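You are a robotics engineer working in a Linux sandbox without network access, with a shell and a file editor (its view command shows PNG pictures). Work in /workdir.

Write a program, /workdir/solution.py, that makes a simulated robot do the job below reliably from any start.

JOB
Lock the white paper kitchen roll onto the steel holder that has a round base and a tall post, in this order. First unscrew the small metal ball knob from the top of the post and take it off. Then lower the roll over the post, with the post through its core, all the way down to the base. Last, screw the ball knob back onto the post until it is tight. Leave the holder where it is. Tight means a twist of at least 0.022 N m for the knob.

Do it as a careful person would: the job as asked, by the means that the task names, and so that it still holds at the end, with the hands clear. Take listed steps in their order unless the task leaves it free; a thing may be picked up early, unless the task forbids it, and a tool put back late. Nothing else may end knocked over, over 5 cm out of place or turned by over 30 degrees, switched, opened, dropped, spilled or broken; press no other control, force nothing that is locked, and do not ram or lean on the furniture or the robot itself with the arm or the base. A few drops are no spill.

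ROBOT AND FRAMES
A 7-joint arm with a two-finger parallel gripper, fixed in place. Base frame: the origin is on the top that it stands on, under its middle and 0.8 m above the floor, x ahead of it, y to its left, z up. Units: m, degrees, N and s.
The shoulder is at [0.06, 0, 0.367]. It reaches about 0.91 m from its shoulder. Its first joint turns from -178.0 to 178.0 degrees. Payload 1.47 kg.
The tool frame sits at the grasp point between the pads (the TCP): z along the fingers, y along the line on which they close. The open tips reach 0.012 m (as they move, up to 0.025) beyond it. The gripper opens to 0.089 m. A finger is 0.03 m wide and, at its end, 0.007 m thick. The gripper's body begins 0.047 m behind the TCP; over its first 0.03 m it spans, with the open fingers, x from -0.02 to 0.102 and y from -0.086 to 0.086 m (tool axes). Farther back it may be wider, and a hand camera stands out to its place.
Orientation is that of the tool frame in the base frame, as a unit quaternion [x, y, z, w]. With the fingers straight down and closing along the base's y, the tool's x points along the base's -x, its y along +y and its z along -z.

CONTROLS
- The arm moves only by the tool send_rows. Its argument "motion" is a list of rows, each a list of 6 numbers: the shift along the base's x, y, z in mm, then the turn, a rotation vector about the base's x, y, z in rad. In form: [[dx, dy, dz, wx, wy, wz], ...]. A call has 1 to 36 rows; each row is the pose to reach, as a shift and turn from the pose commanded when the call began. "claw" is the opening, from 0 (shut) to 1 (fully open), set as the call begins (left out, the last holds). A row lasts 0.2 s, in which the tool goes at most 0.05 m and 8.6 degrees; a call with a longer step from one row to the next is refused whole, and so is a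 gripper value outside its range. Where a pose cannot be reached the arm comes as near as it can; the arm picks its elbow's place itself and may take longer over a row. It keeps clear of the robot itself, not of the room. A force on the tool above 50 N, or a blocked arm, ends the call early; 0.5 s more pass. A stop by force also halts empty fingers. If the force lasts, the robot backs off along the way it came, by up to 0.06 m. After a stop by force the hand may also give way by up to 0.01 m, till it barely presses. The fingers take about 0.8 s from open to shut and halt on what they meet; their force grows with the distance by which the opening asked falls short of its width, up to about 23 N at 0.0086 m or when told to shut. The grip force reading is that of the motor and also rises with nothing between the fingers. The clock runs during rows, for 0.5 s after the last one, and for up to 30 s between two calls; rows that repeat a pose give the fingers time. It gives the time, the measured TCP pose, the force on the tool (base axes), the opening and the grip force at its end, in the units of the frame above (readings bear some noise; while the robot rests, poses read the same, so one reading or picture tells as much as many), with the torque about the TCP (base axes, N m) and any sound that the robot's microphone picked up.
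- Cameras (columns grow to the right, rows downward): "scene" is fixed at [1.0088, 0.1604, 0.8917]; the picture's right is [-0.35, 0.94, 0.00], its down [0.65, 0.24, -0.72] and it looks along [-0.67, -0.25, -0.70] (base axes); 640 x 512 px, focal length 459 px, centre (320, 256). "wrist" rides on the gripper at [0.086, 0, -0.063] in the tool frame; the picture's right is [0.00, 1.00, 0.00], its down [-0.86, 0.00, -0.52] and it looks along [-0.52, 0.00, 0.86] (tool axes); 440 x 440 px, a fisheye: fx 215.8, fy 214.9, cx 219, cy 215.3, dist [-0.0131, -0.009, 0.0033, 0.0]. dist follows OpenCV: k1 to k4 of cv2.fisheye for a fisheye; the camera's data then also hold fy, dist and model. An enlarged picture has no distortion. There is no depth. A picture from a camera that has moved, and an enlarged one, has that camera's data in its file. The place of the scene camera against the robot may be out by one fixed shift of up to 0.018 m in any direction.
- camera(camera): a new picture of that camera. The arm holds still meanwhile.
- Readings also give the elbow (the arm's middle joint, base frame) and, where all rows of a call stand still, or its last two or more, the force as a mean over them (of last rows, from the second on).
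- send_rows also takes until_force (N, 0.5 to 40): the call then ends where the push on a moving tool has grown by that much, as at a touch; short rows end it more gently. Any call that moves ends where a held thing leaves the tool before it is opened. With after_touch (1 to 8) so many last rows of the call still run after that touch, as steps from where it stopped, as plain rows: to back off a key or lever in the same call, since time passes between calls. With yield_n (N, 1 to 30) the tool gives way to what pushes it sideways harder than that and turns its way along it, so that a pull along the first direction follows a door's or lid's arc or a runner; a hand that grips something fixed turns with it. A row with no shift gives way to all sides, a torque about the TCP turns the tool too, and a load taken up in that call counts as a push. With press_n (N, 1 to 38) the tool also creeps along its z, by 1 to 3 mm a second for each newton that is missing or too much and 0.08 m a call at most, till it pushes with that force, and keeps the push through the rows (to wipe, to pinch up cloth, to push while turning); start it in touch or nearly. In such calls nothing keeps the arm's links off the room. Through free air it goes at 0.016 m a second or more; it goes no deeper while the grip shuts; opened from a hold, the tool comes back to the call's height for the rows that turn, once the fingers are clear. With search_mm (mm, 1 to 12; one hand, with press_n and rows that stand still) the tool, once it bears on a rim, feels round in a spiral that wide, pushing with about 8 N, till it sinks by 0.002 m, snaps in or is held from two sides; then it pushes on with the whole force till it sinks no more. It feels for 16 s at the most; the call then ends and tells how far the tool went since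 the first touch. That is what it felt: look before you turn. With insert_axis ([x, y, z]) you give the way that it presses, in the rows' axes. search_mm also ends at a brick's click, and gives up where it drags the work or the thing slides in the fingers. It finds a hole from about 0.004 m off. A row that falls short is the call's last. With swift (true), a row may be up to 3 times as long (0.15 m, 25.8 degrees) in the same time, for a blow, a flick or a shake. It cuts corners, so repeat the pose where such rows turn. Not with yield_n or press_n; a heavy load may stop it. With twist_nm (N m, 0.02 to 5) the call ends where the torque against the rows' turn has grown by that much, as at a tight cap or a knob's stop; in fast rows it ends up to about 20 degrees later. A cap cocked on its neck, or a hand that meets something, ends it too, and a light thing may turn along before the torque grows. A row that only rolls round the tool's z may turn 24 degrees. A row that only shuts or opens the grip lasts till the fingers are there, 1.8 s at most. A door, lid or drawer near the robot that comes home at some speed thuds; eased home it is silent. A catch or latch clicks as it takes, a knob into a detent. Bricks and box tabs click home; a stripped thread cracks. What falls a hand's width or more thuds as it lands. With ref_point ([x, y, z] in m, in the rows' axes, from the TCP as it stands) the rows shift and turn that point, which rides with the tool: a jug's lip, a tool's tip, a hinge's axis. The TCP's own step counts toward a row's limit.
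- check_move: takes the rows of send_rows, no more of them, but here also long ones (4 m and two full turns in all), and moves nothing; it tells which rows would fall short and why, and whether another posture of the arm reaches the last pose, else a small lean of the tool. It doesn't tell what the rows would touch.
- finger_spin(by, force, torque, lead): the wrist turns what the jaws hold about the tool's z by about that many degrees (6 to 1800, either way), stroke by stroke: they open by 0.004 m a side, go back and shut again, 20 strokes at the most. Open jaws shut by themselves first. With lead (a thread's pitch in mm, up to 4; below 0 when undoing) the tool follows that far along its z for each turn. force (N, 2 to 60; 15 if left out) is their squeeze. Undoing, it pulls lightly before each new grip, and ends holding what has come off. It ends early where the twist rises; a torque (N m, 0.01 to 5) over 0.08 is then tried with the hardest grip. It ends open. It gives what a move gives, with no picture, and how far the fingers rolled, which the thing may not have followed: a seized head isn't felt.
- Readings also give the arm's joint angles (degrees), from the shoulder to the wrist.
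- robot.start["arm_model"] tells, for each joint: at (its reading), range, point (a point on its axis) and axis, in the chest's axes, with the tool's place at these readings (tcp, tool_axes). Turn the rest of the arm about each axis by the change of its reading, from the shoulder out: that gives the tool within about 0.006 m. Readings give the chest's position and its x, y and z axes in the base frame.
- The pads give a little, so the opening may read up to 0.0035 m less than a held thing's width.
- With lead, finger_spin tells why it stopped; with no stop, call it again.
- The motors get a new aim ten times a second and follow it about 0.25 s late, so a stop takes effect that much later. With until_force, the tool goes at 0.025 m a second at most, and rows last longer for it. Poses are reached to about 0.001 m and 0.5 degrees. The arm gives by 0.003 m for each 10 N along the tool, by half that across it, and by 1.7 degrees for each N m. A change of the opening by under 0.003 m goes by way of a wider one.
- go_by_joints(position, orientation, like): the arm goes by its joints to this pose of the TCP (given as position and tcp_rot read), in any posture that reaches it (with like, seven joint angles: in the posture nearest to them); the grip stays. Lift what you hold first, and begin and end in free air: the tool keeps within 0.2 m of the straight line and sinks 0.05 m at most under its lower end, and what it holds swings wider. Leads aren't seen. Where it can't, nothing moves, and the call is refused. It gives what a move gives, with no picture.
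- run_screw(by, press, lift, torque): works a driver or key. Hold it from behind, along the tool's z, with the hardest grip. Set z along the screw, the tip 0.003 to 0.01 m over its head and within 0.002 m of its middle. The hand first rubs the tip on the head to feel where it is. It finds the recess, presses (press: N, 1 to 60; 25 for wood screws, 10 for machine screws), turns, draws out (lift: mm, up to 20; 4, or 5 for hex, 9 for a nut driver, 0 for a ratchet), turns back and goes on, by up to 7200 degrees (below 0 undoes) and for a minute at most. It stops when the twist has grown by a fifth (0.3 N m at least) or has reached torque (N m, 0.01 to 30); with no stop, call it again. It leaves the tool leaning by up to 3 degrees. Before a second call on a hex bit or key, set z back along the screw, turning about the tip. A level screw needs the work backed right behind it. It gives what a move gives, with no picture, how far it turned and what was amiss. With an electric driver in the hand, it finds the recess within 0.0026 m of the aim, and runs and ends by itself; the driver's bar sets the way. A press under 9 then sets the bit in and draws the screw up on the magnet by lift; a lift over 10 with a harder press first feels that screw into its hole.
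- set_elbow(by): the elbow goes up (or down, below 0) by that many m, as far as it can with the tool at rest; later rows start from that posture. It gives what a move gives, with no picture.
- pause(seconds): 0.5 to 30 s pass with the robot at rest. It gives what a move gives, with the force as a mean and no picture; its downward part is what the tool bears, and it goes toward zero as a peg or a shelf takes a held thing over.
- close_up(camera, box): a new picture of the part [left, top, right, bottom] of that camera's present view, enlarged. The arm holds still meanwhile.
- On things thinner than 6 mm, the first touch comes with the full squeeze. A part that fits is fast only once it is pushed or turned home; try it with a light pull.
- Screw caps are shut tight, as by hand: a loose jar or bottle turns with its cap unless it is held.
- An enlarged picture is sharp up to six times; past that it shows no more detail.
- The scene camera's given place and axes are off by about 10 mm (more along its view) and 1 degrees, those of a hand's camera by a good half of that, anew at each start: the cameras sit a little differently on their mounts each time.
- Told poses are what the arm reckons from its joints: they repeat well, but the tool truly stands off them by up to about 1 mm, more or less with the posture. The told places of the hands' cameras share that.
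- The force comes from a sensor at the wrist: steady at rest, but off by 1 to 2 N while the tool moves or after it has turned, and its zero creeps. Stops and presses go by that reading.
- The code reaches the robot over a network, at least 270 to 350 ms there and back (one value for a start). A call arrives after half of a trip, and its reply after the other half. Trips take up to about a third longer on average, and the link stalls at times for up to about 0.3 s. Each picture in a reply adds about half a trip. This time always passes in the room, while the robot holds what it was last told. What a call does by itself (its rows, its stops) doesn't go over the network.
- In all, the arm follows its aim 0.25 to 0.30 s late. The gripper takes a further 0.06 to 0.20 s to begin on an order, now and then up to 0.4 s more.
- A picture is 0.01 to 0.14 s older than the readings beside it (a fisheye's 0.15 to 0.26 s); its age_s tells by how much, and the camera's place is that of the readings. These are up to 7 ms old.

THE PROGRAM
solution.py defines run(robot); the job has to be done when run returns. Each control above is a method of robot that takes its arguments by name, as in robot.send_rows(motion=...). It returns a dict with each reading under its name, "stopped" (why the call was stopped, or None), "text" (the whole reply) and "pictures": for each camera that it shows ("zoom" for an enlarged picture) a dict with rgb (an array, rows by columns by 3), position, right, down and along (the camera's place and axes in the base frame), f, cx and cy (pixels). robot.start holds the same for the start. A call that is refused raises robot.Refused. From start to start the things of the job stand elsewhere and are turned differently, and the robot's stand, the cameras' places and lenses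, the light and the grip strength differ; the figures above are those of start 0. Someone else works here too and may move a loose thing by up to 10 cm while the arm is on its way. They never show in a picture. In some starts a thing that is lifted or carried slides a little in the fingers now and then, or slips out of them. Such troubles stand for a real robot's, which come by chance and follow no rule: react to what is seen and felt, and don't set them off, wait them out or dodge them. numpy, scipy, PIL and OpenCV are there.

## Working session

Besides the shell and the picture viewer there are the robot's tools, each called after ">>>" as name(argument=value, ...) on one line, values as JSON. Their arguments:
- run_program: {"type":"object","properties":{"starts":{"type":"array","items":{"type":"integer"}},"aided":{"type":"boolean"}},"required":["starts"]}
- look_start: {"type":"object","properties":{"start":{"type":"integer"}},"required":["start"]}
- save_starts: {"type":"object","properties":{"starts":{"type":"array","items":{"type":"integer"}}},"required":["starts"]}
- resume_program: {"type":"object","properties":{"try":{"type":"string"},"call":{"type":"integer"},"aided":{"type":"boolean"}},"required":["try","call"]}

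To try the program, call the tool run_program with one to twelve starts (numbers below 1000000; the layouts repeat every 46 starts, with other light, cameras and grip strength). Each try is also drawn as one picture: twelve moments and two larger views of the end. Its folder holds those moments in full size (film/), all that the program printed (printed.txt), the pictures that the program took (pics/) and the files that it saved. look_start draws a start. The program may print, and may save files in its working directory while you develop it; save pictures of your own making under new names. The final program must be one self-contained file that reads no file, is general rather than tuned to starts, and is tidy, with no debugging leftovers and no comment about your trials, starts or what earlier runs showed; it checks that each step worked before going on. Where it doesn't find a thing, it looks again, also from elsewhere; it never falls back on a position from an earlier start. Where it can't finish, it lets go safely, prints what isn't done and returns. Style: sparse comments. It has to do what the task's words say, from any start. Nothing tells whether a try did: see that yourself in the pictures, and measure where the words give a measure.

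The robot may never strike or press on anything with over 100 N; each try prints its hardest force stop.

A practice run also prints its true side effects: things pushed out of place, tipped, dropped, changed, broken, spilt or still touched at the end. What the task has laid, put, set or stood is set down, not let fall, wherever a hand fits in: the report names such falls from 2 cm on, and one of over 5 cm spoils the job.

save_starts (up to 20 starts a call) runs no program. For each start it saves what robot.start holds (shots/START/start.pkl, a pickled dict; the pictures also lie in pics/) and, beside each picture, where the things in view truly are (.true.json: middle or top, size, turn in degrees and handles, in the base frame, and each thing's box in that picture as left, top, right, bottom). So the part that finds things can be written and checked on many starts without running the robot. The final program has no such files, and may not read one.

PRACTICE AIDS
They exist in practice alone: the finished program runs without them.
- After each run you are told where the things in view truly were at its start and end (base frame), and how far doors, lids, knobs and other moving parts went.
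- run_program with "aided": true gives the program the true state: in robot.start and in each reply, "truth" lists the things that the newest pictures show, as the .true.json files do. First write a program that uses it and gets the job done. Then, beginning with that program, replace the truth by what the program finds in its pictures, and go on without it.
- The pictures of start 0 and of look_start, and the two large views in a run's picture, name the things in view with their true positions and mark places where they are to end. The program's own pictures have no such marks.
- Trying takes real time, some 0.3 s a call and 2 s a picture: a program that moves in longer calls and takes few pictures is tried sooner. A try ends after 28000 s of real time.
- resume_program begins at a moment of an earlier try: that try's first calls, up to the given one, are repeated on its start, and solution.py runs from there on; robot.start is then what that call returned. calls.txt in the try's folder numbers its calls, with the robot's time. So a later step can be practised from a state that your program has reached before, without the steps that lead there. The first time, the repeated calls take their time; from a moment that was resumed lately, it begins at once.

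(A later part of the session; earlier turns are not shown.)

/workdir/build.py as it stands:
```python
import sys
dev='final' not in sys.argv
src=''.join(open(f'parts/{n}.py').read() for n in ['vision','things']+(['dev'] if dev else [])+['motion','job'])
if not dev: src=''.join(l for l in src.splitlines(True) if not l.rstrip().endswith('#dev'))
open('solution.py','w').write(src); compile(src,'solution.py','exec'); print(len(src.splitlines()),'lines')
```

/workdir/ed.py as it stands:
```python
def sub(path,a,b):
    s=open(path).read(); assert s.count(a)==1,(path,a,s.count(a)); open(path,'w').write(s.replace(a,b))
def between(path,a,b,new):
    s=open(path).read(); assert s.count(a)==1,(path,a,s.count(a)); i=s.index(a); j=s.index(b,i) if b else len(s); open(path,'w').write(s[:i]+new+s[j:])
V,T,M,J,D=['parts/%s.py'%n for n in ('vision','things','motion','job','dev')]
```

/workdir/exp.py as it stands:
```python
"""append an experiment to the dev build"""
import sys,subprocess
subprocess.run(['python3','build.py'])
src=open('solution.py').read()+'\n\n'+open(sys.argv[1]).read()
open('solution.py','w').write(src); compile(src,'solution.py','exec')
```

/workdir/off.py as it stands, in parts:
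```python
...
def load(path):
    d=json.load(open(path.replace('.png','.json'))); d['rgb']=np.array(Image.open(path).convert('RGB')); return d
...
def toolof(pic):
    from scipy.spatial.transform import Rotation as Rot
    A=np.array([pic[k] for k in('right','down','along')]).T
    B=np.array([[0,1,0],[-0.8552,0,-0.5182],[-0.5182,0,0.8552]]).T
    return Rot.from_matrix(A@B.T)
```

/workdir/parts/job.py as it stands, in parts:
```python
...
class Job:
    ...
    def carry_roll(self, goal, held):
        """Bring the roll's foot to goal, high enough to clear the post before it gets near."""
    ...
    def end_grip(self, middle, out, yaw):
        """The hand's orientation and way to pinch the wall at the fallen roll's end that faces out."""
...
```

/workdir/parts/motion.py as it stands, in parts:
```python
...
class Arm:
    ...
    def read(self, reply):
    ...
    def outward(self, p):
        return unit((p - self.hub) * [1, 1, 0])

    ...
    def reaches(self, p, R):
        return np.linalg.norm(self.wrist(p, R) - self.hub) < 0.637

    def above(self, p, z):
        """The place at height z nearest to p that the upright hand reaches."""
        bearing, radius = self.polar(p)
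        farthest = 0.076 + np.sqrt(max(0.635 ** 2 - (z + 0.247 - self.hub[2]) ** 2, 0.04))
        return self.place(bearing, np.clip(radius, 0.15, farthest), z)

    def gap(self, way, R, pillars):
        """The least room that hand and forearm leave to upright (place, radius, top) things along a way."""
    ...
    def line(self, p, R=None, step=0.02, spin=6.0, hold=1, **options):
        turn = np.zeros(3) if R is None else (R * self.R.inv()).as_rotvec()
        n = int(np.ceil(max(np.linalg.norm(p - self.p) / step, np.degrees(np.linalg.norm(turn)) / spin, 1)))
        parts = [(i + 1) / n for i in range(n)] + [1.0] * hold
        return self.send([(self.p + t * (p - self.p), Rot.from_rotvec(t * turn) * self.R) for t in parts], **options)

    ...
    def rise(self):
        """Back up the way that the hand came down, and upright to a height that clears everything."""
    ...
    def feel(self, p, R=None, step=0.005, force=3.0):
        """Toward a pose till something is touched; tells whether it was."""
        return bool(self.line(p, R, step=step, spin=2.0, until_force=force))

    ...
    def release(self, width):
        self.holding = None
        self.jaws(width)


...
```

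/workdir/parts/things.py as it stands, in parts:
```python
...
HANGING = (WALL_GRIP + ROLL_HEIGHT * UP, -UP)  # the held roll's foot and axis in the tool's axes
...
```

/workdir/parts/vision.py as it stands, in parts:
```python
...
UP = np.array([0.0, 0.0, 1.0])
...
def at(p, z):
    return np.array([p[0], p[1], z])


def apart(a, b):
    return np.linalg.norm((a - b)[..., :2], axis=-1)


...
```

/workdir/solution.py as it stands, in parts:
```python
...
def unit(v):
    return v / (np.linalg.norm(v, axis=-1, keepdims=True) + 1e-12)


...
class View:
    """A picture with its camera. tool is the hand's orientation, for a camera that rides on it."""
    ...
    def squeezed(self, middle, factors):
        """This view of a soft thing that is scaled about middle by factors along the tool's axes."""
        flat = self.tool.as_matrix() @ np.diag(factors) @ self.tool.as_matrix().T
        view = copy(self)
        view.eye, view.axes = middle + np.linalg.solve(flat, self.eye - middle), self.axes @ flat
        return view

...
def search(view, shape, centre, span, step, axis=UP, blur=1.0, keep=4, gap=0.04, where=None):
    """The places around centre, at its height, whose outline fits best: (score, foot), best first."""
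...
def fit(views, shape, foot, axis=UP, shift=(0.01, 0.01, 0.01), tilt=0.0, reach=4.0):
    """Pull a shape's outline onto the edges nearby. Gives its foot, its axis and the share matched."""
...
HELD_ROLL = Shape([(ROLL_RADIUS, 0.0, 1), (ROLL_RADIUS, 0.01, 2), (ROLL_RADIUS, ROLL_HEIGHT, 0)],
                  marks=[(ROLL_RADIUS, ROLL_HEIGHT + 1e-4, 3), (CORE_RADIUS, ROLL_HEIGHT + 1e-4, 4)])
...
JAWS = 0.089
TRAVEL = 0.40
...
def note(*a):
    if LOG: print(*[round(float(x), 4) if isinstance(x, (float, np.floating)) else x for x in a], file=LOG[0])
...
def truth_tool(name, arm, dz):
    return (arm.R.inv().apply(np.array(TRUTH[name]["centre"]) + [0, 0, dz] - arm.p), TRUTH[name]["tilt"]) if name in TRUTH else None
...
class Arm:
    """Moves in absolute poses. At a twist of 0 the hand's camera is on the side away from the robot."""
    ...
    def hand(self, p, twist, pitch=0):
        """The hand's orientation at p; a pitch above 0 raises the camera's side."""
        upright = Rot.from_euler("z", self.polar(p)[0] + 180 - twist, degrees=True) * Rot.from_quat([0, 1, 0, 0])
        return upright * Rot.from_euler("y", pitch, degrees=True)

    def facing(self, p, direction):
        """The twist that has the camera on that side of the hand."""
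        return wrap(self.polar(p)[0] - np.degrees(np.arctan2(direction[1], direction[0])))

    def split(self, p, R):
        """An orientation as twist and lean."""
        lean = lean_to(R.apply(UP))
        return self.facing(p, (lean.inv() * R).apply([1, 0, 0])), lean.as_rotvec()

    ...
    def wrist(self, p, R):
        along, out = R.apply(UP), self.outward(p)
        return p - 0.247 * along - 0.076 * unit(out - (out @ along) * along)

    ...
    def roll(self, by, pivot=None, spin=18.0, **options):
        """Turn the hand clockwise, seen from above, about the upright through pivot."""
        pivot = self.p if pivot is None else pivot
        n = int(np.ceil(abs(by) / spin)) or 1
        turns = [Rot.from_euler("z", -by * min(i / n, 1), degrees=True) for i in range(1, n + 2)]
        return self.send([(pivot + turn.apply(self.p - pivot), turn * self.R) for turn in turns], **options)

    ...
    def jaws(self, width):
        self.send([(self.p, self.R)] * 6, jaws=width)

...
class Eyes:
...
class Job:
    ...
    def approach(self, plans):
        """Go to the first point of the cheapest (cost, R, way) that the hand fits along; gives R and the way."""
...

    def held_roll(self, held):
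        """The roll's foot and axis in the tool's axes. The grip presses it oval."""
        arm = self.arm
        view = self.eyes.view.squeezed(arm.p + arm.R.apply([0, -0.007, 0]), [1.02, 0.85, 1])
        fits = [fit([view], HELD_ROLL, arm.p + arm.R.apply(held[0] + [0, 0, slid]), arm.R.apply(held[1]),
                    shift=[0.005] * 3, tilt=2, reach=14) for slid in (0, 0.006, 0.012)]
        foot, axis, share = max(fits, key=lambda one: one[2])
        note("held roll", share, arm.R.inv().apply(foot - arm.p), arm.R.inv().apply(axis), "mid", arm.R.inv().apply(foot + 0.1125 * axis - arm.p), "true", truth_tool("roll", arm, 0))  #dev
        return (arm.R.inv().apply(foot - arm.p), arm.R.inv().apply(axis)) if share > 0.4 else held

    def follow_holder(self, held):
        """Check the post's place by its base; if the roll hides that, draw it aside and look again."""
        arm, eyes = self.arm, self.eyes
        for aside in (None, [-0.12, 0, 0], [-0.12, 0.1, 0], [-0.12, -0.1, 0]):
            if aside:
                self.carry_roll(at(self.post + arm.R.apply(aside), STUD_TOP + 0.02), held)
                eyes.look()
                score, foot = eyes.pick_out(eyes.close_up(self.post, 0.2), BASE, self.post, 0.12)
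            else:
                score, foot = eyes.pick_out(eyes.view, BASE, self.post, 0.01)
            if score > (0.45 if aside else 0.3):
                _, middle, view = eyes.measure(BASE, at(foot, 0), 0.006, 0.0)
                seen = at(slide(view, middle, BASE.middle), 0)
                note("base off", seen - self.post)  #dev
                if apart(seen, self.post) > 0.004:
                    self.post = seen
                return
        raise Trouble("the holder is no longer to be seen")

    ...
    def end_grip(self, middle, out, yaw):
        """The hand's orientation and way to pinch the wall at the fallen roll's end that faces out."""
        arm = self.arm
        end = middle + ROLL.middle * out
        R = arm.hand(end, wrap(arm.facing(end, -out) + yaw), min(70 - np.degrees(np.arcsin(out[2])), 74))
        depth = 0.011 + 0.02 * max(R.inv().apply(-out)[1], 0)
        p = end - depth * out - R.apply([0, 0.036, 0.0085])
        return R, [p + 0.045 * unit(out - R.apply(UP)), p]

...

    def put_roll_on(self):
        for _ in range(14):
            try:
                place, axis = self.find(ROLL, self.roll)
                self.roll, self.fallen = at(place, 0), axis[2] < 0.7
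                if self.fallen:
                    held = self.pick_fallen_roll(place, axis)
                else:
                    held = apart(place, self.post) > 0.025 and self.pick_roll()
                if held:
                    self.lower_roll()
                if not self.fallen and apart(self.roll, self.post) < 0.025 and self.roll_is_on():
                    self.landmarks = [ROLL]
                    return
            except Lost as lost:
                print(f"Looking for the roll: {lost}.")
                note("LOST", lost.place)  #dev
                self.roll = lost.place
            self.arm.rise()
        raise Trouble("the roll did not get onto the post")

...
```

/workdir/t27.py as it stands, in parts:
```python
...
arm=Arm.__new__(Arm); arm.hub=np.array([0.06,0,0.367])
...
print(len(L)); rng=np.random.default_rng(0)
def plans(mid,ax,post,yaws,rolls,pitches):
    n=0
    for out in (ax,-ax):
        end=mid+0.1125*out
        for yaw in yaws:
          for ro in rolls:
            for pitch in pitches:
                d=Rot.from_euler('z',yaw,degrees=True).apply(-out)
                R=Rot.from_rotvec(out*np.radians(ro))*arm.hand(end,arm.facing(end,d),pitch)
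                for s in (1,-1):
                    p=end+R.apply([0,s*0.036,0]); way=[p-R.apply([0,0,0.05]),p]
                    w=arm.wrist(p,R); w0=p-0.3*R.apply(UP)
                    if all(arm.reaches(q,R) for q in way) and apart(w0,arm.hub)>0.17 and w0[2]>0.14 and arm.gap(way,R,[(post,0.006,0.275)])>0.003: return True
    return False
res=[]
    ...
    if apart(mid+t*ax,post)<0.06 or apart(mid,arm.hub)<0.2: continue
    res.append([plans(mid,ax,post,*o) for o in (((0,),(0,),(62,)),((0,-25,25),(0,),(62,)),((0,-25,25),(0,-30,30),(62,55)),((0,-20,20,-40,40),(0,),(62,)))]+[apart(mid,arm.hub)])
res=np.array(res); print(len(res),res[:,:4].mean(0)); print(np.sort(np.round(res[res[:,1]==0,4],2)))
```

```bash
cd /workdir && python3 - <<'E'
from ed import *
between('ex/fall.py','        spot=np.array([x,y,0])','        for k in range(3):','''        spot=np.array([x,y,0]); job.carry_roll(at(spot,0.08),HANGING)
        d=np.array([np.cos(np.radians(deg)),np.sin(np.radians(deg)),0]); tilt=Rot.from_rotvec(np.cross(UP,d)*np.radians(40))
        R=tilt*arm.R; arm.line(at(spot,0.05)-R.apply(HANGING[0]),R,step=0.01,spin=3); arm.feel(arm.p-0.03*UP,step=0.003)
        arm.release(0.06); arm.line(arm.p+R.apply([0,0,-0.07]),step=0.03); arm.rise(); job.roll=spot+0.1*d; held=False
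''')
between('ex/fall.py','PLANS=','def run','''PLANS={0.3484:[(0.56,0.02,0),(0.55,-0.04,80),(0.70,0.06,190),(0.52,0.0,35)],0.3108:[(0.40,0.0,10),(0.62,-0.04,130),(0.42,0.14,-50),(0.52,0.05,175)]}
''')
E
python3 exp.py ex/fall.py
```

```text
1409 lines
```

>>> run_program(starts=[1,4], aided=true)

```text
start 1: the program ran to its end; ended at 230 s after 92 calls; force stops 0; side effects: none; picture: runs/027_start1/film.png
truly, at the start (base frame, m): kitchen roll stand middle [0.416, -0.01, 0.138], turned 139.0 degrees; kitchen roll middle [0.643, 0.051, 0.113], turned 43.0 degrees; knob middle [0.416, -0.01, 0.275], turned 139.0 degrees
truly, at the end (base frame, m): kitchen roll stand middle [0.413, -0.009, 0.138], turned 142.0 degrees; kitchen roll middle [0.668, 0.095, 0.05], turned -60.0 degrees; knob middle [0.413, -0.009, 0.275], turned 143.0 degrees; bun top middle [0.563, 0.291, 0.031]
trouble the arm did not get where it was sent
found [0.5756 0.1098 0.0515] [ 0.0395  0.9989 -0.0253] ([0.578, 0.111, 0.06], 85, 7.0)
  held (array([0.0075, 0.0348, 0.2314]), array([-0.0314, -0.0092, -0.9995])) 0.0312 (array([0.0038, 0.0334, 0.1196]), 178) [7.9, 4.1, -1.8, 115.2, 0.0, 60.8, -86.9]
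found [0.5649 0.0428 0.0554] [ 0.9969  0.0711 -0.0348] ([0.565, 0.043, 0.056], 93, -85.0)
trouble the roll slipped out of the fingers
trouble the arm did not get where it was sent

start 4: the program ran to its end; ended at 325 s after 129 calls; force stops 0; side effects: none; picture: runs/027_start4/film.png
truly, at the start (base frame, m): kitchen roll stand middle [0.231, -0.045, 0.138], turned -121.0 degrees; kitchen roll middle [0.426, 0.015, 0.113], turned -141.0 degrees; knob middle [0.231, -0.045, 0.275], turned -121.0 degrees
truly, at the end (base frame, m): kitchen roll stand middle [0.231, -0.045, 0.138], turned -121.0 degrees; kitchen roll middle [0.435, 0.06, 0.05], turned -93.0 degrees; knob middle [0.231, -0.045, 0.275], turned -121.0 degrees; bun bottom middle [0.268, 0.218, 0.028]; tomato slice middle [0.394, 0.21, 0.022]; bun bottom middle [0.267, 0.321, 0.028]; bamboo board middle [0.43, 0.276, 0.01], turned 5.0 degrees; lettuce leaf middle [0.496, 0.237, 0.021], its own corners [[0.445, 0.212, 0.019], [0.529, 0.186, 0.021], [0.524, 0.278, 0.027], [0.449, 0.276, 0.023]], 100% lying open; lettuce leaf middle [0.5, 0.238, 0.025], its own corners [[0.467, 0.195, 0.024], [0.52, 0.19, 0.022], [0.546, 0.275, 0.036], [0.461, 0.268, 0.03]], 100% lying open; tomato slice middle [0.38, 0.345, 0.022]
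truly, parts that move: drip tray slides from 0 (shut) to 85 (open) mm: 0 at the start, 0 to 0 on the way, 0 at the end
found [0.55   0.0264 0.049 ] [0.9729 0.2295 0.0292] ([0.55, 0.027, 0.05], 90, 102.0)
  held (array([-0.0005,  0.0313,  0.2365]), array([-0.0034,  0.0028, -1.    ])) 0.0303 (array([-0.0002,  0.0308,  0.1246]), 180) [2.0, -3.0, 3.8, 123.6, 0.2, 59.2, 27.6]
found [0.5322 0.0582 0.0512] [-0.5866  0.8097 -0.0159] ([0.532, 0.058, 0.059], 95, 37.0)
  held (array([0.0229, 0.0357, 0.2297]), array([-0.0999, -0.0141, -0.9949])) 0.0307 (array([0.011 , 0.0331, 0.1206]), 174) [7.2, 3.3, 7.4, 116.3, -0.2, 60.5, 75.1]
found [ 0.5404 -0.0095  0.0496] [-0.6623  0.7491 -0.0113] ([0.541, -0.01, 0.05], 90, -138.0)
  held (array([0.   , 0.032, 0.228]), array([-0., -0., -1.])) 0.0314 (array([0.0253, 0.0309, 0.1175]), 13) [-16.1, 1.6, 22.1, 118.5, -0.2, 60.0, 62.1]
found [0.4336 0.0608 0.0491] [-0.9981  0.0606 -0.0081] ([0.435, 0.06, 0.05], 90, -93.0)
trouble there is no room for the hand
```

```bash
cd /workdir && for s in 1 4; do echo == $s; awk '/^CASE/{n=0} /^CASE/,/^held roll|Trouble|Lost|NoRoom/' runs/027_start$s/log.txt | grep -vE "^(  File|    [a-z~^]|Traceback|pick_out)" | sed -E "s/\('stand[^)]*\), //; s/, \('knob.*//" | cut -c1-215; done
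```

```text
== 1
CASE 80 0
approach 8 0.3786 0.0405
    (np.float64(-92.81586351988241), array([ 1.1955, -0.0473,  0.    ])) [0.5353 0.002  0.0572]
  . 76.7 [0.5335, -0.0407, 0.4001] J [-6, -1, 1, 106, 0, 75, -93] F [-0.3, 0.2, -0.2] T -0.01 op 0.0595    
check every row is in reach
  . 83.5 [0.5331, -0.0432, 0.3999] J [-25, 18, -8, 101, 58, 105, -129] F [0.1, 0.4, -0.4] T -0.01 op 0.0595    
  . 91.5 [0.5338, -0.043, 0.2201] J [-24, 35, -8, 105, 58, 94, -147] F [0.0, 0.1, 0.2] T -0.01 op 0.0595    
  . 98.8 [0.5336, -0.0422, 0.0665] J [-24, 56, -7, 96, 61, 86, -158] F [-0.1, -0.3, -0.3] T -0.01 op 0.0595    
  . 101.1 [0.5335, -0.0421, 0.0665] J [-24, 56, -7, 96, 61, 86, -158] F [-0.19, -0.21, -0.07] T 0.01 op 0.0665    
fallen near 0.7095 [0.5768 0.1094 0.0628] [-0.0449 -0.9948 -0.0915] yaw 0 ([0.578, 0.111, 0.06], 85, 7.0)
  . 103.1 [0.5337, -0.0431, 0.0604] J [-27, 60, -5, 92, 61, 90, -157] F [-0.1, -0.1, 0.0] T -0.01 op 0.0665    
  . 104.3 [0.5342, -0.0424, 0.0596] J [-27, 61, -5, 92, 61, 91, -158] F [0.1, -0.2, -0.1] T 0.02 op 0.0665    
  . 108.4 [0.5359, 0.0024, 0.056] J [-24, 59, -2, 97, 64, 86, -158] F [-0.1, -0.6, -0.5] T -0.03 op 0.0665    
  . 111.5 [0.5356, 0.0025, 0.0555] J [-24, 59, -2, 97, 64, 86, -158] F [-0.56, -0.38, 0.11] T 0.08 op 0.0348    
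  . 119.0 [0.543, 0.0516, 0.3087] J [8, 4, -2, 115, 0, 61, -87] F [-0.3, -0.4, -1.5] T 0.02 op 0.0312    
held roll 0.8066 [0.0075 0.0348 0.2314] [-0.0314 -0.0092 -0.9995] mid [0.004  0.0338 0.119 ] true (array([0.0038, 0.0334, 0.1196]), 178)
CASE 190 0
approach 7 2.0188 0.0151
    (np.float64(27.867229067493184), array([-0.3256, -1.1414,  0.    ])) [0.466  0.0724 0.0621]
  . 148.7 [0.4218, 0.0772, 0.4001] J [11, -21, 1, 126, 0, 75, 28] F [-0.3, 0.1, 0.3] T -0.01 op 0.0595    
check every row is in reach
  . 155.3 [0.4226, 0.0766, 0.4] J [12, -53, 11, 168, -80, 28, 103] F [-0.1, 0.3, -0.2] T -0.04 op 0.0595    
  . 163.3 [0.423, 0.0764, 0.2205] J [10, -13, 24, 169, -120, 50, 161] F [0.2, 0.3, 0.2] T -0.05 op 0.0595    
  . 170.4 [0.4223, 0.077, 0.0716] J [-1, 39, 31, 159, -136, 91, 175] F [0.0, -0.2, -0.6] T 0.02 op 0.0595    
  . 172.6 [0.4222, 0.0769, 0.0716] J [-1, 39, 31, 159, -136, 91, 175] F [-0.07, 0.09, -0.19] T -0.04 op 0.0655    
fallen near 0.5866 [0.5635 0.0444 0.0595] [-0.9966 -0.0579  0.0582] yaw 20 ([0.565, 0.043, 0.056], 93, -85.0)
  . 174.6 [0.4213, 0.0798, 0.0792] J [-2, 36, 33, 160, -134, 87, 174] F [0.0, 0.2, -0.3] T -0.03 op 0.0655    
  . 178.9 [0.4655, 0.0749, 0.0686] J [-4, 38, 29, 153, -140, 83, 171] F [-0.2, 0.1, 0.4] T 0.0 op 0.0655    
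  . 181.3 [0.465, 0.0759, 0.069] J [-3, 38, 29, 153, -140, 83, 171] F [-0.28, 0.17, 0.62] T 0.08 op 0.0377    
  . 188.4 [0.5192, 0.0705, 0.3081] J [3, -2, 7, 124, -2, 55, 32] F [0.1, -0.7, 0.2] T 0.02 op 0.0 stopped in row 31: the held thing left the tool; the command   [('roll', [0.571, -0.009, 0.12], 168, -78.0)
         ~~~~~~~~~~~~~~~~~~~~^^^^^^^^^^^^
               Rot.from_rotvec(turn * max(1 - np.arccos(min(t, 1)) / np.radians(70), 0.2 * t)) * arm.R)
               ^^^^^^^^^^^^^^^^^^^^^^^^^^^^^^^^^^^^^^^^^^^^^^^^^^^^^^^^^^^^^^^^^^^^^^^^^^^^^^^^^^^^^^^^
              for t in np.sin(np.array(eased(30)) * np.pi / 2)])
              ^^^^^^^^^^^^^^^^^^^^^^^^^^^^^^^^^^^^^^^^^^^^^^^^^^
== 4
CASE 10 0
approach 7 2.117 0.0036
    (np.float64(2.139339071181354), array([ 0.0715, -1.2489,  0.    ])) [0.4412 0.0386 0.0487]
  . 85.0 [0.3971, 0.0321, 0.3997] J [5, -28, 0, 131, 0, 76, 2] F [-0.1, -0.4, -0.2] T 0.0 op 0.0599    
check would fall short: row 2, 3 (row 2: the arm would meet the robot's body; short by 0.291 m and 0.0 degrees; another posture of the arm reaches the last 
approach 6 2.1887 0.0105
    (np.float64(12.869356093663981), array([-0.1465, -1.2424,  0.    ])) [0.4475 0.0398 0.0487]
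  . 86.7 [0.4034, 0.0366, 0.4001] J [3, -26, 2, 130, 1, 76, 12] F [-0.3, 0.1, -0.1] T 0.0 op 0.0599    
check would fall short: row 2 (row 2: joint 7 at its end (1 is at the shoulder); short by 0.122 m and 0.0 degrees; another posture of the arm reaches the la
approach 5 2.599 0.0327
    (np.float64(23.386152913332495), array([-0.36  , -1.1981,  0.    ])) [0.4539 0.0399 0.0487]
  . 88.3 [0.4099, 0.0407, 0.3996] J [1, -25, 4, 129, 2, 76, 22] F [0.1, 0.1, -0.3] T 0.0 op 0.0599    
check every row is in reach
  . 95.4 [0.4085, 0.041, 0.4002] J [14, -61, 3, 174, -89, 30, 103] F [0.6, 0.2, -0.3] T -0.06 op 0.0599    
  . 103.6 [0.4098, 0.0415, 0.2202] J [20, -15, 11, 175, -126, 58, 165] F [-0.1, 0.0, 0.0] T 0.0 op 0.0599    
  . 111.3 [0.4091, 0.0402, 0.056] J [-8, 49, 29, 161, -147, 105, 175] F [-0.2, -0.4, -0.1] T 0.07 op 0.0599    
  . 113.6 [0.409, 0.0402, 0.0559] J [-8, 49, 29, 161, -147, 105, 175] F [0.12, -0.09, -0.23] T 0.0 op 0.0659    
fallen near 0.704 [0.5487 0.0278 0.0529] [-0.9775 -0.2109 -0.0016] yaw 30 ([0.55, 0.027, 0.05], 90, 102.0)
  . 115.8 [0.4091, 0.0452, 0.0637] J [-10, 46, 32, 162, -144, 102, 174] F [0.1, 0.3, 0.1] T -0.03 op 0.0659    
  . 117.1 [0.4082, 0.0448, 0.0635] J [-10, 47, 33, 162, -143, 102, 174] F [-0.1, -0.1, 0.3] T 0.03 op 0.0659    
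  . 121.5 [0.4534, 0.0429, 0.0559] J [-11, 46, 30, 155, -148, 96, 171] F [-0.2, -0.3, -0.5] T 0.0 op 0.0659    
  . 124.6 [0.4534, 0.0434, 0.056] J [-11, 46, 29, 155, -148, 96, 170] F [0.04, 0.09, -0.45] T 0.05 op 0.0344    
  . 132.1 [0.5054, 0.0453, 0.3077] J [2, -3, 4, 124, 0, 59, 28] F [-0.5, -0.2, -2.0] T -0.01 op 0.0303    
held roll 0.6238 [-0.0005  0.0313  0.2365] [-0.0034  0.0028 -1.    ] mid [-0.0009  0.0316  0.124 ] true (array([-0.0002,  0.0308,  0.1246]), 180)
CASE 130 0
approach 9 0.3054 0.1954
    (np.float64(80.45412375075881), array([-1.0023, -0.7261,  0.    ])) [0.4971 0.168  0.0523]
  . 160.4 [0.4711, 0.2038, 0.3998] J [22, -4, 5, 110, 0, 74, 80] F [-0.3, -0.6, 0.0] T -0.01 op 0.0599    
check every row is in reach
  . 166.7 [0.4706, 0.2044, 0.4008] J [35, 8, 22, 116, -65, 97, 129] F [1.0, 0.8, -0.5] T -0.18 op 0.0599    
  . 174.8 [0.4711, 0.2043, 0.2224] J [40, 28, 16, 119, -69, 90, 150] F [0.1, -0.2, 0.6] T 0.01 op 0.0599    
  . 182.6 [0.4709, 0.2042, 0.0594] J [43, 53, 12, 108, -74, 85, 163] F [0.0, 0.0, -0.4] T -0.01 op 0.0599    
  . 184.9 [0.4708, 0.2041, 0.0594] J [43, 53, 12, 108, -74, 85, 163] F [-0.02, -0.02, -0.11] T 0.0 op 0.0659    
fallen near 0.6715 [0.5312 0.0603 0.062 ] [-0.5973  0.7978  0.0824] yaw 0 ([0.532, 0.058, 0.059], 95, 37.0)
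  . 187.6 [0.4688, 0.2033, 0.0848] J [38, 45, 15, 115, -74, 80, 161] F [-0.5, -0.6, -0.3] T 0.09 op 0.0659    
  . 188.9 [0.4685, 0.2041, 0.0857] J [39, 45, 15, 115, -74, 81, 161] F [0.1, 0.0, -0.3] T -0.01 op 0.0659    
  . 193.2 [0.4948, 0.1682, 0.0737] J [36, 45, 12, 116, -78, 77, 161] F [0.2, -0.3, -0.7] T 0.0 op 0.0659    
  . 196.3 [0.495, 0.1694, 0.0743] J [36, 46, 12, 116, -78, 77, 161] F [-0.3, 0.14, -0.01] T -0.01 op 0.0337    
  . 203.8 [0.5257, 0.1204, 0.3076] J [7, 3, 7, 116, 0, 60, 75] F [-0.6, -0.8, -1.2] T -0.01 op 0.0307    
held roll 0.7464 [0.0229 0.0357 0.2297] [-0.0999 -0.0141 -0.9949] mid [0.0116 0.0341 0.1178] true (array([0.011 , 0.0331, 0.1206]), 174)
CASE -50 0
approach 7 0.2369 0.1389
    (np.float64(66.23413213924698), array([-0.9237, -0.8167,  0.    ])) [0.4948 0.0964 0.0512]
  . 235.0 [0.4652, 0.1293, 0.3999] J [11, -11, 6, 116, 1, 74, 65] F [0.7, 0.5, -0.3] T 0.01 op 0.0596    
check every row is in reach
  . 241.3 [0.4655, 0.1298, 0.3998] J [8, -11, 39, 135, -66, 79, 124] F [1.6, 1.6, -0.8] T -0.3 op 0.0596    
  . 249.4 [0.4652, 0.1301, 0.2222] J [9, 20, 41, 136, -82, 88, 154] F [0.0, -0.2, 0.0] T 0.0 op 0.0596    
  . 257.1 [0.4661, 0.1295, 0.058] J [18, 52, 29, 125, -94, 93, 171] F [0.0, 0.0, 0.1] T 0.0 op 0.0596    
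  . 259.4 [0.4659, 0.1295, 0.058] J [18, 51, 29, 125, -94, 93, 171] F [0.13, 0.14, -0.02] T -0.04 op 0.0655    
fallen near 0.7295 [ 0.5399 -0.0097  0.0516] [-0.6712  0.7413 -0.0043] yaw 0 ([0.541, -0.01, 0.05], 90, -138.0)
  . 261.4 [0.463, 0.1284, 0.0616] J [17, 50, 30, 126, -94, 92, 171] F [0.5, 0.1, -0.1] T -0.07 op 0.0655    
  . 262.7 [0.4631, 0.1283, 0.0616] J [17, 50, 30, 127, -95, 92, 171] F [0.0, 0.3, -0.1] T -0.02 op 0.0655    
  . 266.9 [0.4939, 0.0952, 0.0542] J [14, 50, 26, 126, -100, 88, 170] F [-0.3, 0.3, -0.2] T 0.01 op 0.0655    
  . 269.4 [0.4933, 0.0962, 0.0551] J [14, 50, 26, 126, -100, 89, 170] F [-0.47, -0.12, -0.15] T 0.0 op 0.0333    
  . 276.9 [0.5286, 0.0494, 0.3078] J [-16, 2, 22, 118, 0, 60, 62] F [-0.8, -1.0, -1.3] T -0.01 op 0.0314    
held roll 0.372 [0.0093 0.021  0.2294] [-0.0502  0.0426 -0.9978] mid [0.0036 0.0258 0.1171] true (array([0.0253, 0.0309, 0.1175]), 13)
CASE 175 0
approach 7 0.0635 0.0619
    (np.float64(28.96814741757612), array([-0.0746, -1.2276,  0.    ])) [0.3265 0.1034 0.0511]
  . 311.2 [0.282, 0.1061, 0.4] J [24, -47, 1, 143, 1, 84, 28] F [-0.3, -0.6, -0.3] T 0.01 op 0.0599    
check would fall short: row 2, 3 (row 2: the arm would meet the robot's body; short by 0.325 m and 0.0 degrees; no clear posture reaches the last pose from 
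approach 6 0.8469 0.0473
    (np.float64(18.072885806295716), array([ 0.1397, -1.2219,  0.    ])) [0.3237 0.1016 0.0511]
  . 313.1 [0.2796, 0.1008, 0.4] J [24, -48, 0, 144, 0, 84, 18] F [-0.1, -0.5, -0.4] T 0.0 op 0.0599    
check would fall short: row 1, 2, 3 (row 1: joint 4 at its end (1 is at the shoulder); short by 0.0 m and 9.0 degrees; no clear posture reaches the last pos
approach 5 0.9469 0.0755
    (np.float64(39.16106346450266), array([-0.2866, -1.196 ,  0.    ])) [0.3329 0.1039 0.0511]
  . 315.0 [0.2886, 0.1103, 0.3999] J [24, -45, 1, 142, 1, 83, 39] F [0.0, -0.4, -0.1] T 0.0 op 0.0599    
check would fall short: row 2, 3 (row 2: joint 4 at its end (1 is at the shoulder); short by 0.243 m and 0.0 degrees; no clear posture reaches the last pose
approach 4 1.7031 0.0335
    (np.float64(6.852598651415008), array([ 0.3498, -1.179 ,  0.    ])) [0.3212 0.0988 0.0511]
  . 317.1 [0.2771, 0.0939, 0.4002] J [23, -49, 0, 144, 0, 85, 6] F [-0.3, -0.4, 0.0] T 0.01 op 0.0599    
check would fall short: row 1, 2, 3 (row 1: joint 2, 4 at its end (1 is at the shoulder); short by 0.0 m and 19.0 degrees; no clear posture reaches the last
approach 3 1.8302 0.0885
    (np.float64(49.08263679483133), array([-0.4899, -1.128 ,  0.    ])) [0.3393 0.1032 0.0511]
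  . 319.4 [0.2964, 0.1133, 0.3998] J [24, -43, 1, 141, 1, 82, 48] F [-0.3, -0.3, 0.0] T 0.0 op 0.0599    
check would fall short: row 2, 3 (row 2: the arm would meet the robot's body; short by 0.024 m and 0.0 degrees; no clear posture reaches the last pose from 
approach 2 2.6775 0.0245
    (np.float64(-4.68947857501621), array([ 0.5492, -1.1004,  0.    ])) [0.319  0.095  0.0512]
  . 321.9 [0.2758, 0.0863, 0.4002] J [22, -50, 0, 144, 0, 86, -5] F [-0.2, -0.4, 0.0] T 0.01 op 0.0599    
check would fall short: row 1, 2, 3 (row 1: joint 2, 4 at its end (1 is at the shoulder); short by 0.002 m and 20.0 degrees; no clear posture reaches the la
approach 1 2.7135 0.1009
    (np.float64(58.77215533380917), array([-0.6784, -1.0258,  0.    ])) [0.3455 0.1014 0.0511]
  . 324.6 [0.3034, 0.1147, 0.3995] J [24, -42, 1, 140, 1, 82, 58] F [0.0, -0.2, -0.3] T 0.01 op 0.0599    
check would fall short: row 2 (row 2: the arm would meet the robot's body; short by 0.014 m and 0.0 degrees; another posture of the arm reaches the last pos
         ~~~~~~~~~~~~~~~~~~~~^^^^^^^^^^^^
    R, _ = self.approach([(abs(yaw) / 12 + abs(arm.split(middle, R)[0]) / 200, R, way)
           ~~~~~~~~~~~~~^^^^^^^^^^^^^^^^^^^^^^^^^^^^^^^^^^^^^^^^^^^^^^^^^^^^^^^^^^^^^^
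                          for (_, yaw), (R, way) in zip(choices, grips)])
                          ^^^^^^^^^^^^^^^^^^^^^^^^^^^^^^^^^^^^^^^^^^^^^^^
```

View /workdir/runs/027_start1/film.png

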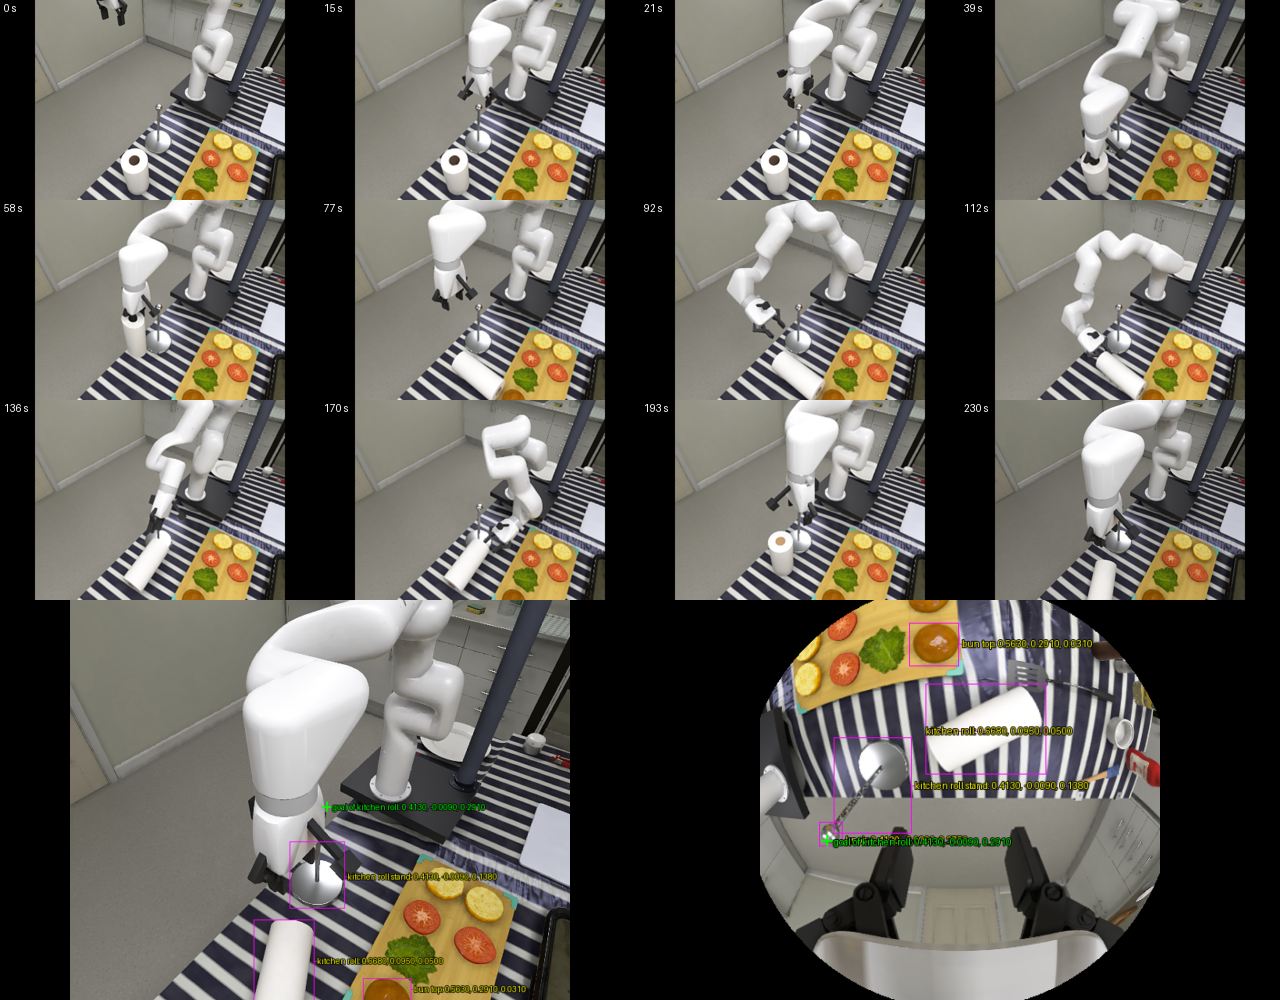

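```bash
cd /workdir && python3 - <<'E'
s=open('t27.py').read()
i=s.index('def plans'); j=s.index('res=[]')
s=s[:i]+'''job=Job.__new__(Job); job.arm=arm
def plans(mid,ax,post,yaws):
    for out in (ax,-ax):
        for yaw in yaws:
            R,way=job.end_grip(mid,out,yaw); w0=way[0]-0.247*R.apply(UP)
            if all(arm.reaches(q,R) for q in way) and np.hypot(*w0[:2])>0.25 and arm.gap([arm.above(way[0],0.4)]+way,R,[(post,0.006,0.275)])>0.001: return True
    return False
'''+s[j:]
s=s.replace("res.append([plans(mid,ax,post,*o) for o in (((0,),(0,),(62,)),((0,-25,25),(0,),(62,)),((0,-25,25),(0,-30,30),(62,55)),((0,-20,20,-40,40),(0,),(62,)))]+[apart(mid,arm.hub)])",
"res.append([plans(mid,ax,post,range(-m,m+1,10)) for m in (10,20,30,40)]+[apart(mid,arm.hub),np.degrees(np.arccos(abs(ax@arm.outward(mid))))])")
s=s.replace("print(np.sort(np.round(res[res[:,1]==0,4],2)))","print(sorted((round(float(r),2),int(a)) for r,a in res[res[:,2]==0,4:]))")
open('t27.py','w').write(s)
E
python3 t27.py
```

```text
35
332 [0.7259 0.8464 0.9127 0.9518]
[(0.27, 5), (0.32, 9), (0.35, 6), (0.37, 4), (0.37, 30), (0.38, 19), (0.39, 6), (0.4, 0), (0.4, 13), (0.41, 3), (0.42, 5), (0.43, 23), (0.43, 27), (0.44, 13), (0.46, 11), (0.46, 42), (0.48, 3), (0.49, 8), (0.5, 13), (0.5, 17), (0.51, 22), (0.53, 36), (0.58, 39), (0.61, 16), (0.61, 26), (0.64, 59), (0.7, 37), (0.7, 47), (0.9, 43)]
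```

```bash
cd /workdir && python3 - <<'E'
from ed import *
between(J,'    def held_roll(','    def follow_holder(','''    def held_roll(self, held):
        """The roll's foot and axis in the tool's axes. The grip presses it oval, and it may hang askew."""
        arm = self.arm
        view = self.eyes.view.squeezed(arm.p + arm.R.apply([0, -0.007, 0]), [1.02, 0.85, 1])
        fits = []
        for askew in (0, -7, 7, -14, 14, -21, 21):
            R = arm.R * Rot.from_euler("y", askew, degrees=True)
            fits += [fit([view], HELD_ROLL, arm.p + R.apply(HANGING[0] + [0, 0, slid]), R.apply(HANGING[1]),
                         shift=[0.005] * 3, tilt=2, reach=14) for slid in (0, 0.006, 0.012)]
        foot, axis, share = max(fits, key=lambda one: one[2])
        note("held roll", share, arm.R.inv().apply(foot - arm.p), arm.R.inv().apply(axis), "mid", arm.R.inv().apply(foot + 0.1125 * axis - arm.p), "true", truth_tool("roll", arm, 0))  #dev
        return (arm.R.inv().apply(foot - arm.p), arm.R.inv().apply(axis)) if share > 0.4 else held

''')
sub(J,'depth = 0.011 + 0.02','depth = 0.013 + 0.02')
sub(J,'''    def put_roll_on(self):''','''    def swing_fallen_roll(self, middle, axis):
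        """Straddle the fallen roll with open jaws and slide it round, so that an end comes within reach."""
        arm = self.arm
        arm.jaws(JAWS)
        twists = [np.clip(arm.facing(middle, side * axis), -130, 130) for side in (1, -1)]
        R, way = self.approach([(abs(twist) / 50, arm.hand(middle, twist), [middle + 0.06 * UP, middle + 0.015 * UP])
                                for twist in twists])
        shift = 0.03 * unit(at(middle, 0) - self.post) * (apart(middle, self.post) < 0.2)

        def merit(turn):
            body = middle + shift + np.outer(np.linspace(-0.11, 0.11, 9), turn.apply(axis))
            return min(apart(body, self.post).min(), 0.13) - 0.03 * abs(turn.apply(axis) @ arm.outward(middle))

        if arm.feel(way[1], R, step=0.002, force=4):
            turn = max((Rot.from_euler("z", angle, degrees=True) for angle in (45, -45)), key=merit)
            arm.line(arm.p + shift, turn * R, step=0.002, spin=2.5, twist_nm=0.3)
            arm.line(arm.p + 0.04 * UP, step=0.004)
            arm.trail = [(arm.above(arm.p, TRAVEL), arm.R)]

    def put_roll_on(self):''')
sub(J,'''        R, _ = self.approach([(abs(yaw) / 12 + abs(arm.split(middle, R)[0]) / 200, R, way)
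                              for (_, yaw), (R, way) in zip(choices, grips)])
''','''        try:
            R, _ = self.approach([(abs(yaw) / 12 + abs(arm.split(middle, R)[0]) / 200, R, way)
                                  for (_, yaw), (R, way) in zip(choices, grips)])
        except NoRoom:
            self.swing_fallen_roll(middle, axis)
            return False
''')
sub('ex/fall.py',"0.3484:[(0.56,0.02,0),(0.55,-0.04,80),(0.70,0.06,190),(0.52,0.0,35)],0.3108:[(0.40,0.0,10),(0.62,-0.04,130),(0.42,0.14,-50),(0.52,0.05,175)]",
"0.3128:[(0.58,0.0,178),(0.62,0.0,10),(0.60,-0.03,150)],0.3108:[(0.52,0.05,175),(0.54,0.0,188),(0.42,0.14,-50)]")
sub('ex/fall.py','for k in range(3)','for k in range(4)')
sub('ex/fall.py','np.radians(40))','np.radians(35))')
E
python3 exp.py ex/fall.py; cat > t32.py <<'E'
from solution import *
from off import *
import re,time
for s in (1,4):
    d=f'runs/027_start{s}'; L=open(d+'/log.txt').read()
    mount=np.array([float(x) for x in re.search(r'^mount \[([^\]]*)\]',L,re.M).group(1).split()])
    for m in re.finditer(r'^  \. \S+ \[([^\]]*)\].*\nheld roll.* true (.*)',L,re.M):
        p=np.array(eval(m[1]))
        for f in sorted(glob.glob(d+'/pics/*wrist.png')):
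            pic=load(f); R=toolof(pic)
            if np.linalg.norm(np.array(pic['position'])-p-R.apply([0.086,0,-0.063]))<0.015: break
        job=Job.__new__(Job); job.arm=Arm.__new__(Arm); job.arm.p=p; job.arm.R=R; job.eyes=Eyes.__new__(Eyes); job.eyes.view=View(pic,R,mount)
        t=time.time(); foot,ax=job.held_roll(HANGING); print(f[-18:],foot+0.1125*ax,np.round(np.degrees(np.arcsin(ax[:2])),1),m[2],round(time.time()-t,1))
E
python3 t32.py
```

```text
1435 lines
pics/072_wrist.png [0.0038 0.034  0.1189] [-1.8 -0.6] (array([0.0038, 0.0334, 0.1196]), 178) 0.2
pics/078_wrist.png [-0.0009  0.0312  0.1242] [-0.3  0.3] (array([-0.0002,  0.0308,  0.1246]), 180) 0.2
pics/106_wrist.png [0.0122 0.0339 0.1178] [-6.  -0.8] (array([0.011 , 0.0331, 0.1206]), 174) 0.2
pics/135_wrist.png [0.0245 0.0322 0.1174] [-12.9  -0.6] (array([0.0253, 0.0309, 0.1175]), 13) 0.2
```

>>> run_program(starts=[2,4], aided=true)

```text
start 2: the program ran to its end; ended at 380 s after 193 calls; force stops 0; side effects: none; picture: runs/028_start2/film.png
truly, at the start (base frame, m): kitchen roll stand middle [0.294, -0.013, 0.138], turned -112.0 degrees; kitchen roll middle [0.641, -0.096, 0.113], turned -179.0 degrees; knob middle [0.294, -0.013, 0.275], turned -112.0 degrees
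truly, at the end (base frame, m): kitchen roll stand middle [0.294, -0.013, 0.138], turned -112.0 degrees; kitchen roll middle [0.44, 0.1, 0.05], turned -88.0 degrees; tomato slice middle [0.394, 0.21, 0.022]; lettuce leaf middle [0.5, 0.239, 0.025], its own corners [[0.466, 0.195, 0.024], [0.52, 0.19, 0.022], [0.546, 0.275, 0.036], [0.461, 0.269, 0.03]], 100% lying open; lettuce leaf middle [0.496, 0.237, 0.021], its own corners [[0.445, 0.212, 0.019], [0.529, 0.186, 0.021], [0.524, 0.278, 0.027], [0.449, 0.276, 0.023]], 100% lying open; bun bottom middle [0.268, 0.218, 0.028]; bamboo board middle [0.43, 0.276, 0.01], turned 5.0 degrees; bun top middle [0.613, 0.241, 0.031]
truly, parts that move: drip tray slides from 0 (shut) to 85 (open) mm: 0 at the start, 0 to 0 on the way, 0 at the end
found [0.4337 0.0956 0.0494] [-0.9999 -0.0077  0.0135] ([0.435, 0.096, 0.05], 90, -89.0)
  failed [0.4397 0.0995 0.123 ]
found [0.4344 0.0965 0.0498] [-0.9999 -0.0083  0.0061] ([0.436, 0.097, 0.05], 90, -89.0)
  failed [0.4375 0.0989 0.1224]
found [0.4349 0.097  0.0496] [-0.9999 -0.0114  0.0105] ([0.436, 0.097, 0.05], 90, -89.0)
  failed [0.4418 0.1018 0.1231]
found [0.436  0.0979 0.0498] [-0.9998 -0.0187  0.0064] ([0.437, 0.099, 0.05], 90, -89.0)
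  failed [0.4424 0.1017 0.1236]
no hold
no hold

start 4: the program ran to its end; ended at 792 s after 326 calls; force stops 0; side effects: none; picture: runs/028_start4/film.png
truly, at the start (base frame, m): kitchen roll stand middle [0.231, -0.045, 0.138], turned -121.0 degrees; kitchen roll middle [0.426, 0.015, 0.113], turned -141.0 degrees; knob middle [0.231, -0.045, 0.275], turned -121.0 degrees
truly, at the end (base frame, m): kitchen roll stand middle [0.231, -0.045, 0.138], turned -121.0 degrees; kitchen roll middle [0.336, 0.124, 0.05], turned 176.0 degrees; knob middle [0.231, -0.045, 0.275], turned -121.0 degrees; lettuce leaf middle [0.495, 0.251, 0.025], its own corners [[0.458, 0.21, 0.024], [0.511, 0.201, 0.023], [0.543, 0.285, 0.036], [0.457, 0.284, 0.029]], 100% lying open; tomato slice middle [0.388, 0.228, 0.022]; lettuce leaf middle [0.491, 0.249, 0.021], its own corners [[0.438, 0.228, 0.021], [0.52, 0.196, 0.021], [0.521, 0.288, 0.027], [0.447, 0.292, 0.023]], 100% lying open; bun top middle [0.609, 0.244, 0.031]
truly, parts that move: drip tray slides from 0 (shut) to 85 (open) mm: 0 at the start, 0 to 0 on the way, 0 at the end
found [0.3607 0.078  0.0496] [ 0.9953 -0.0957 -0.0144] ([0.361, 0.076, 0.05], 90, 84.0)
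  failed [0.488  0.0167 0.0647]
found [0.3522 0.0807 0.0504] [-0.9925  0.122   0.01  ] ([0.353, 0.08, 0.05], 90, 83.0)
  failed [0.4862 0.0206 0.0625]
found [0.352  0.0803 0.0499] [-0.9883  0.1525 -0.0013] ([0.353, 0.08, 0.05], 90, 81.0)
  failed [0.4848 0.0156 0.0636]
found [0.3481 0.0818 0.0502] [-0.9829  0.1843  0.0015] ([0.349, 0.081, 0.05], 90, 79.0)
  failed [0.4779 0.0111 0.064 ]
found [0.3592 0.1059 0.0525] [0.9944 0.1049 0.0095] ([0.36, 0.105, 0.051], 90, -84.0)
  failed [0.367  0.1131 0.1267]
found [0.3607 0.1114 0.0509] [0.999  0.0445 0.0037] ([0.362, 0.111, 0.05], 90, -88.0)
  failed [0.4968 0.0723 0.0608]
found [0.345  0.1173 0.0499] [ 1.     -0.0006 -0.0016] ([0.346, 0.117, 0.05], 90, 180.0)
  failed [0.4767 0.069  0.0629]
found [0.3408 0.124  0.0498] [ 0.996  -0.0892  0.0009] ([0.341, 0.123, 0.05], 90, 177.0)
  failed [0.476  0.0669 0.0634]
no hold
```

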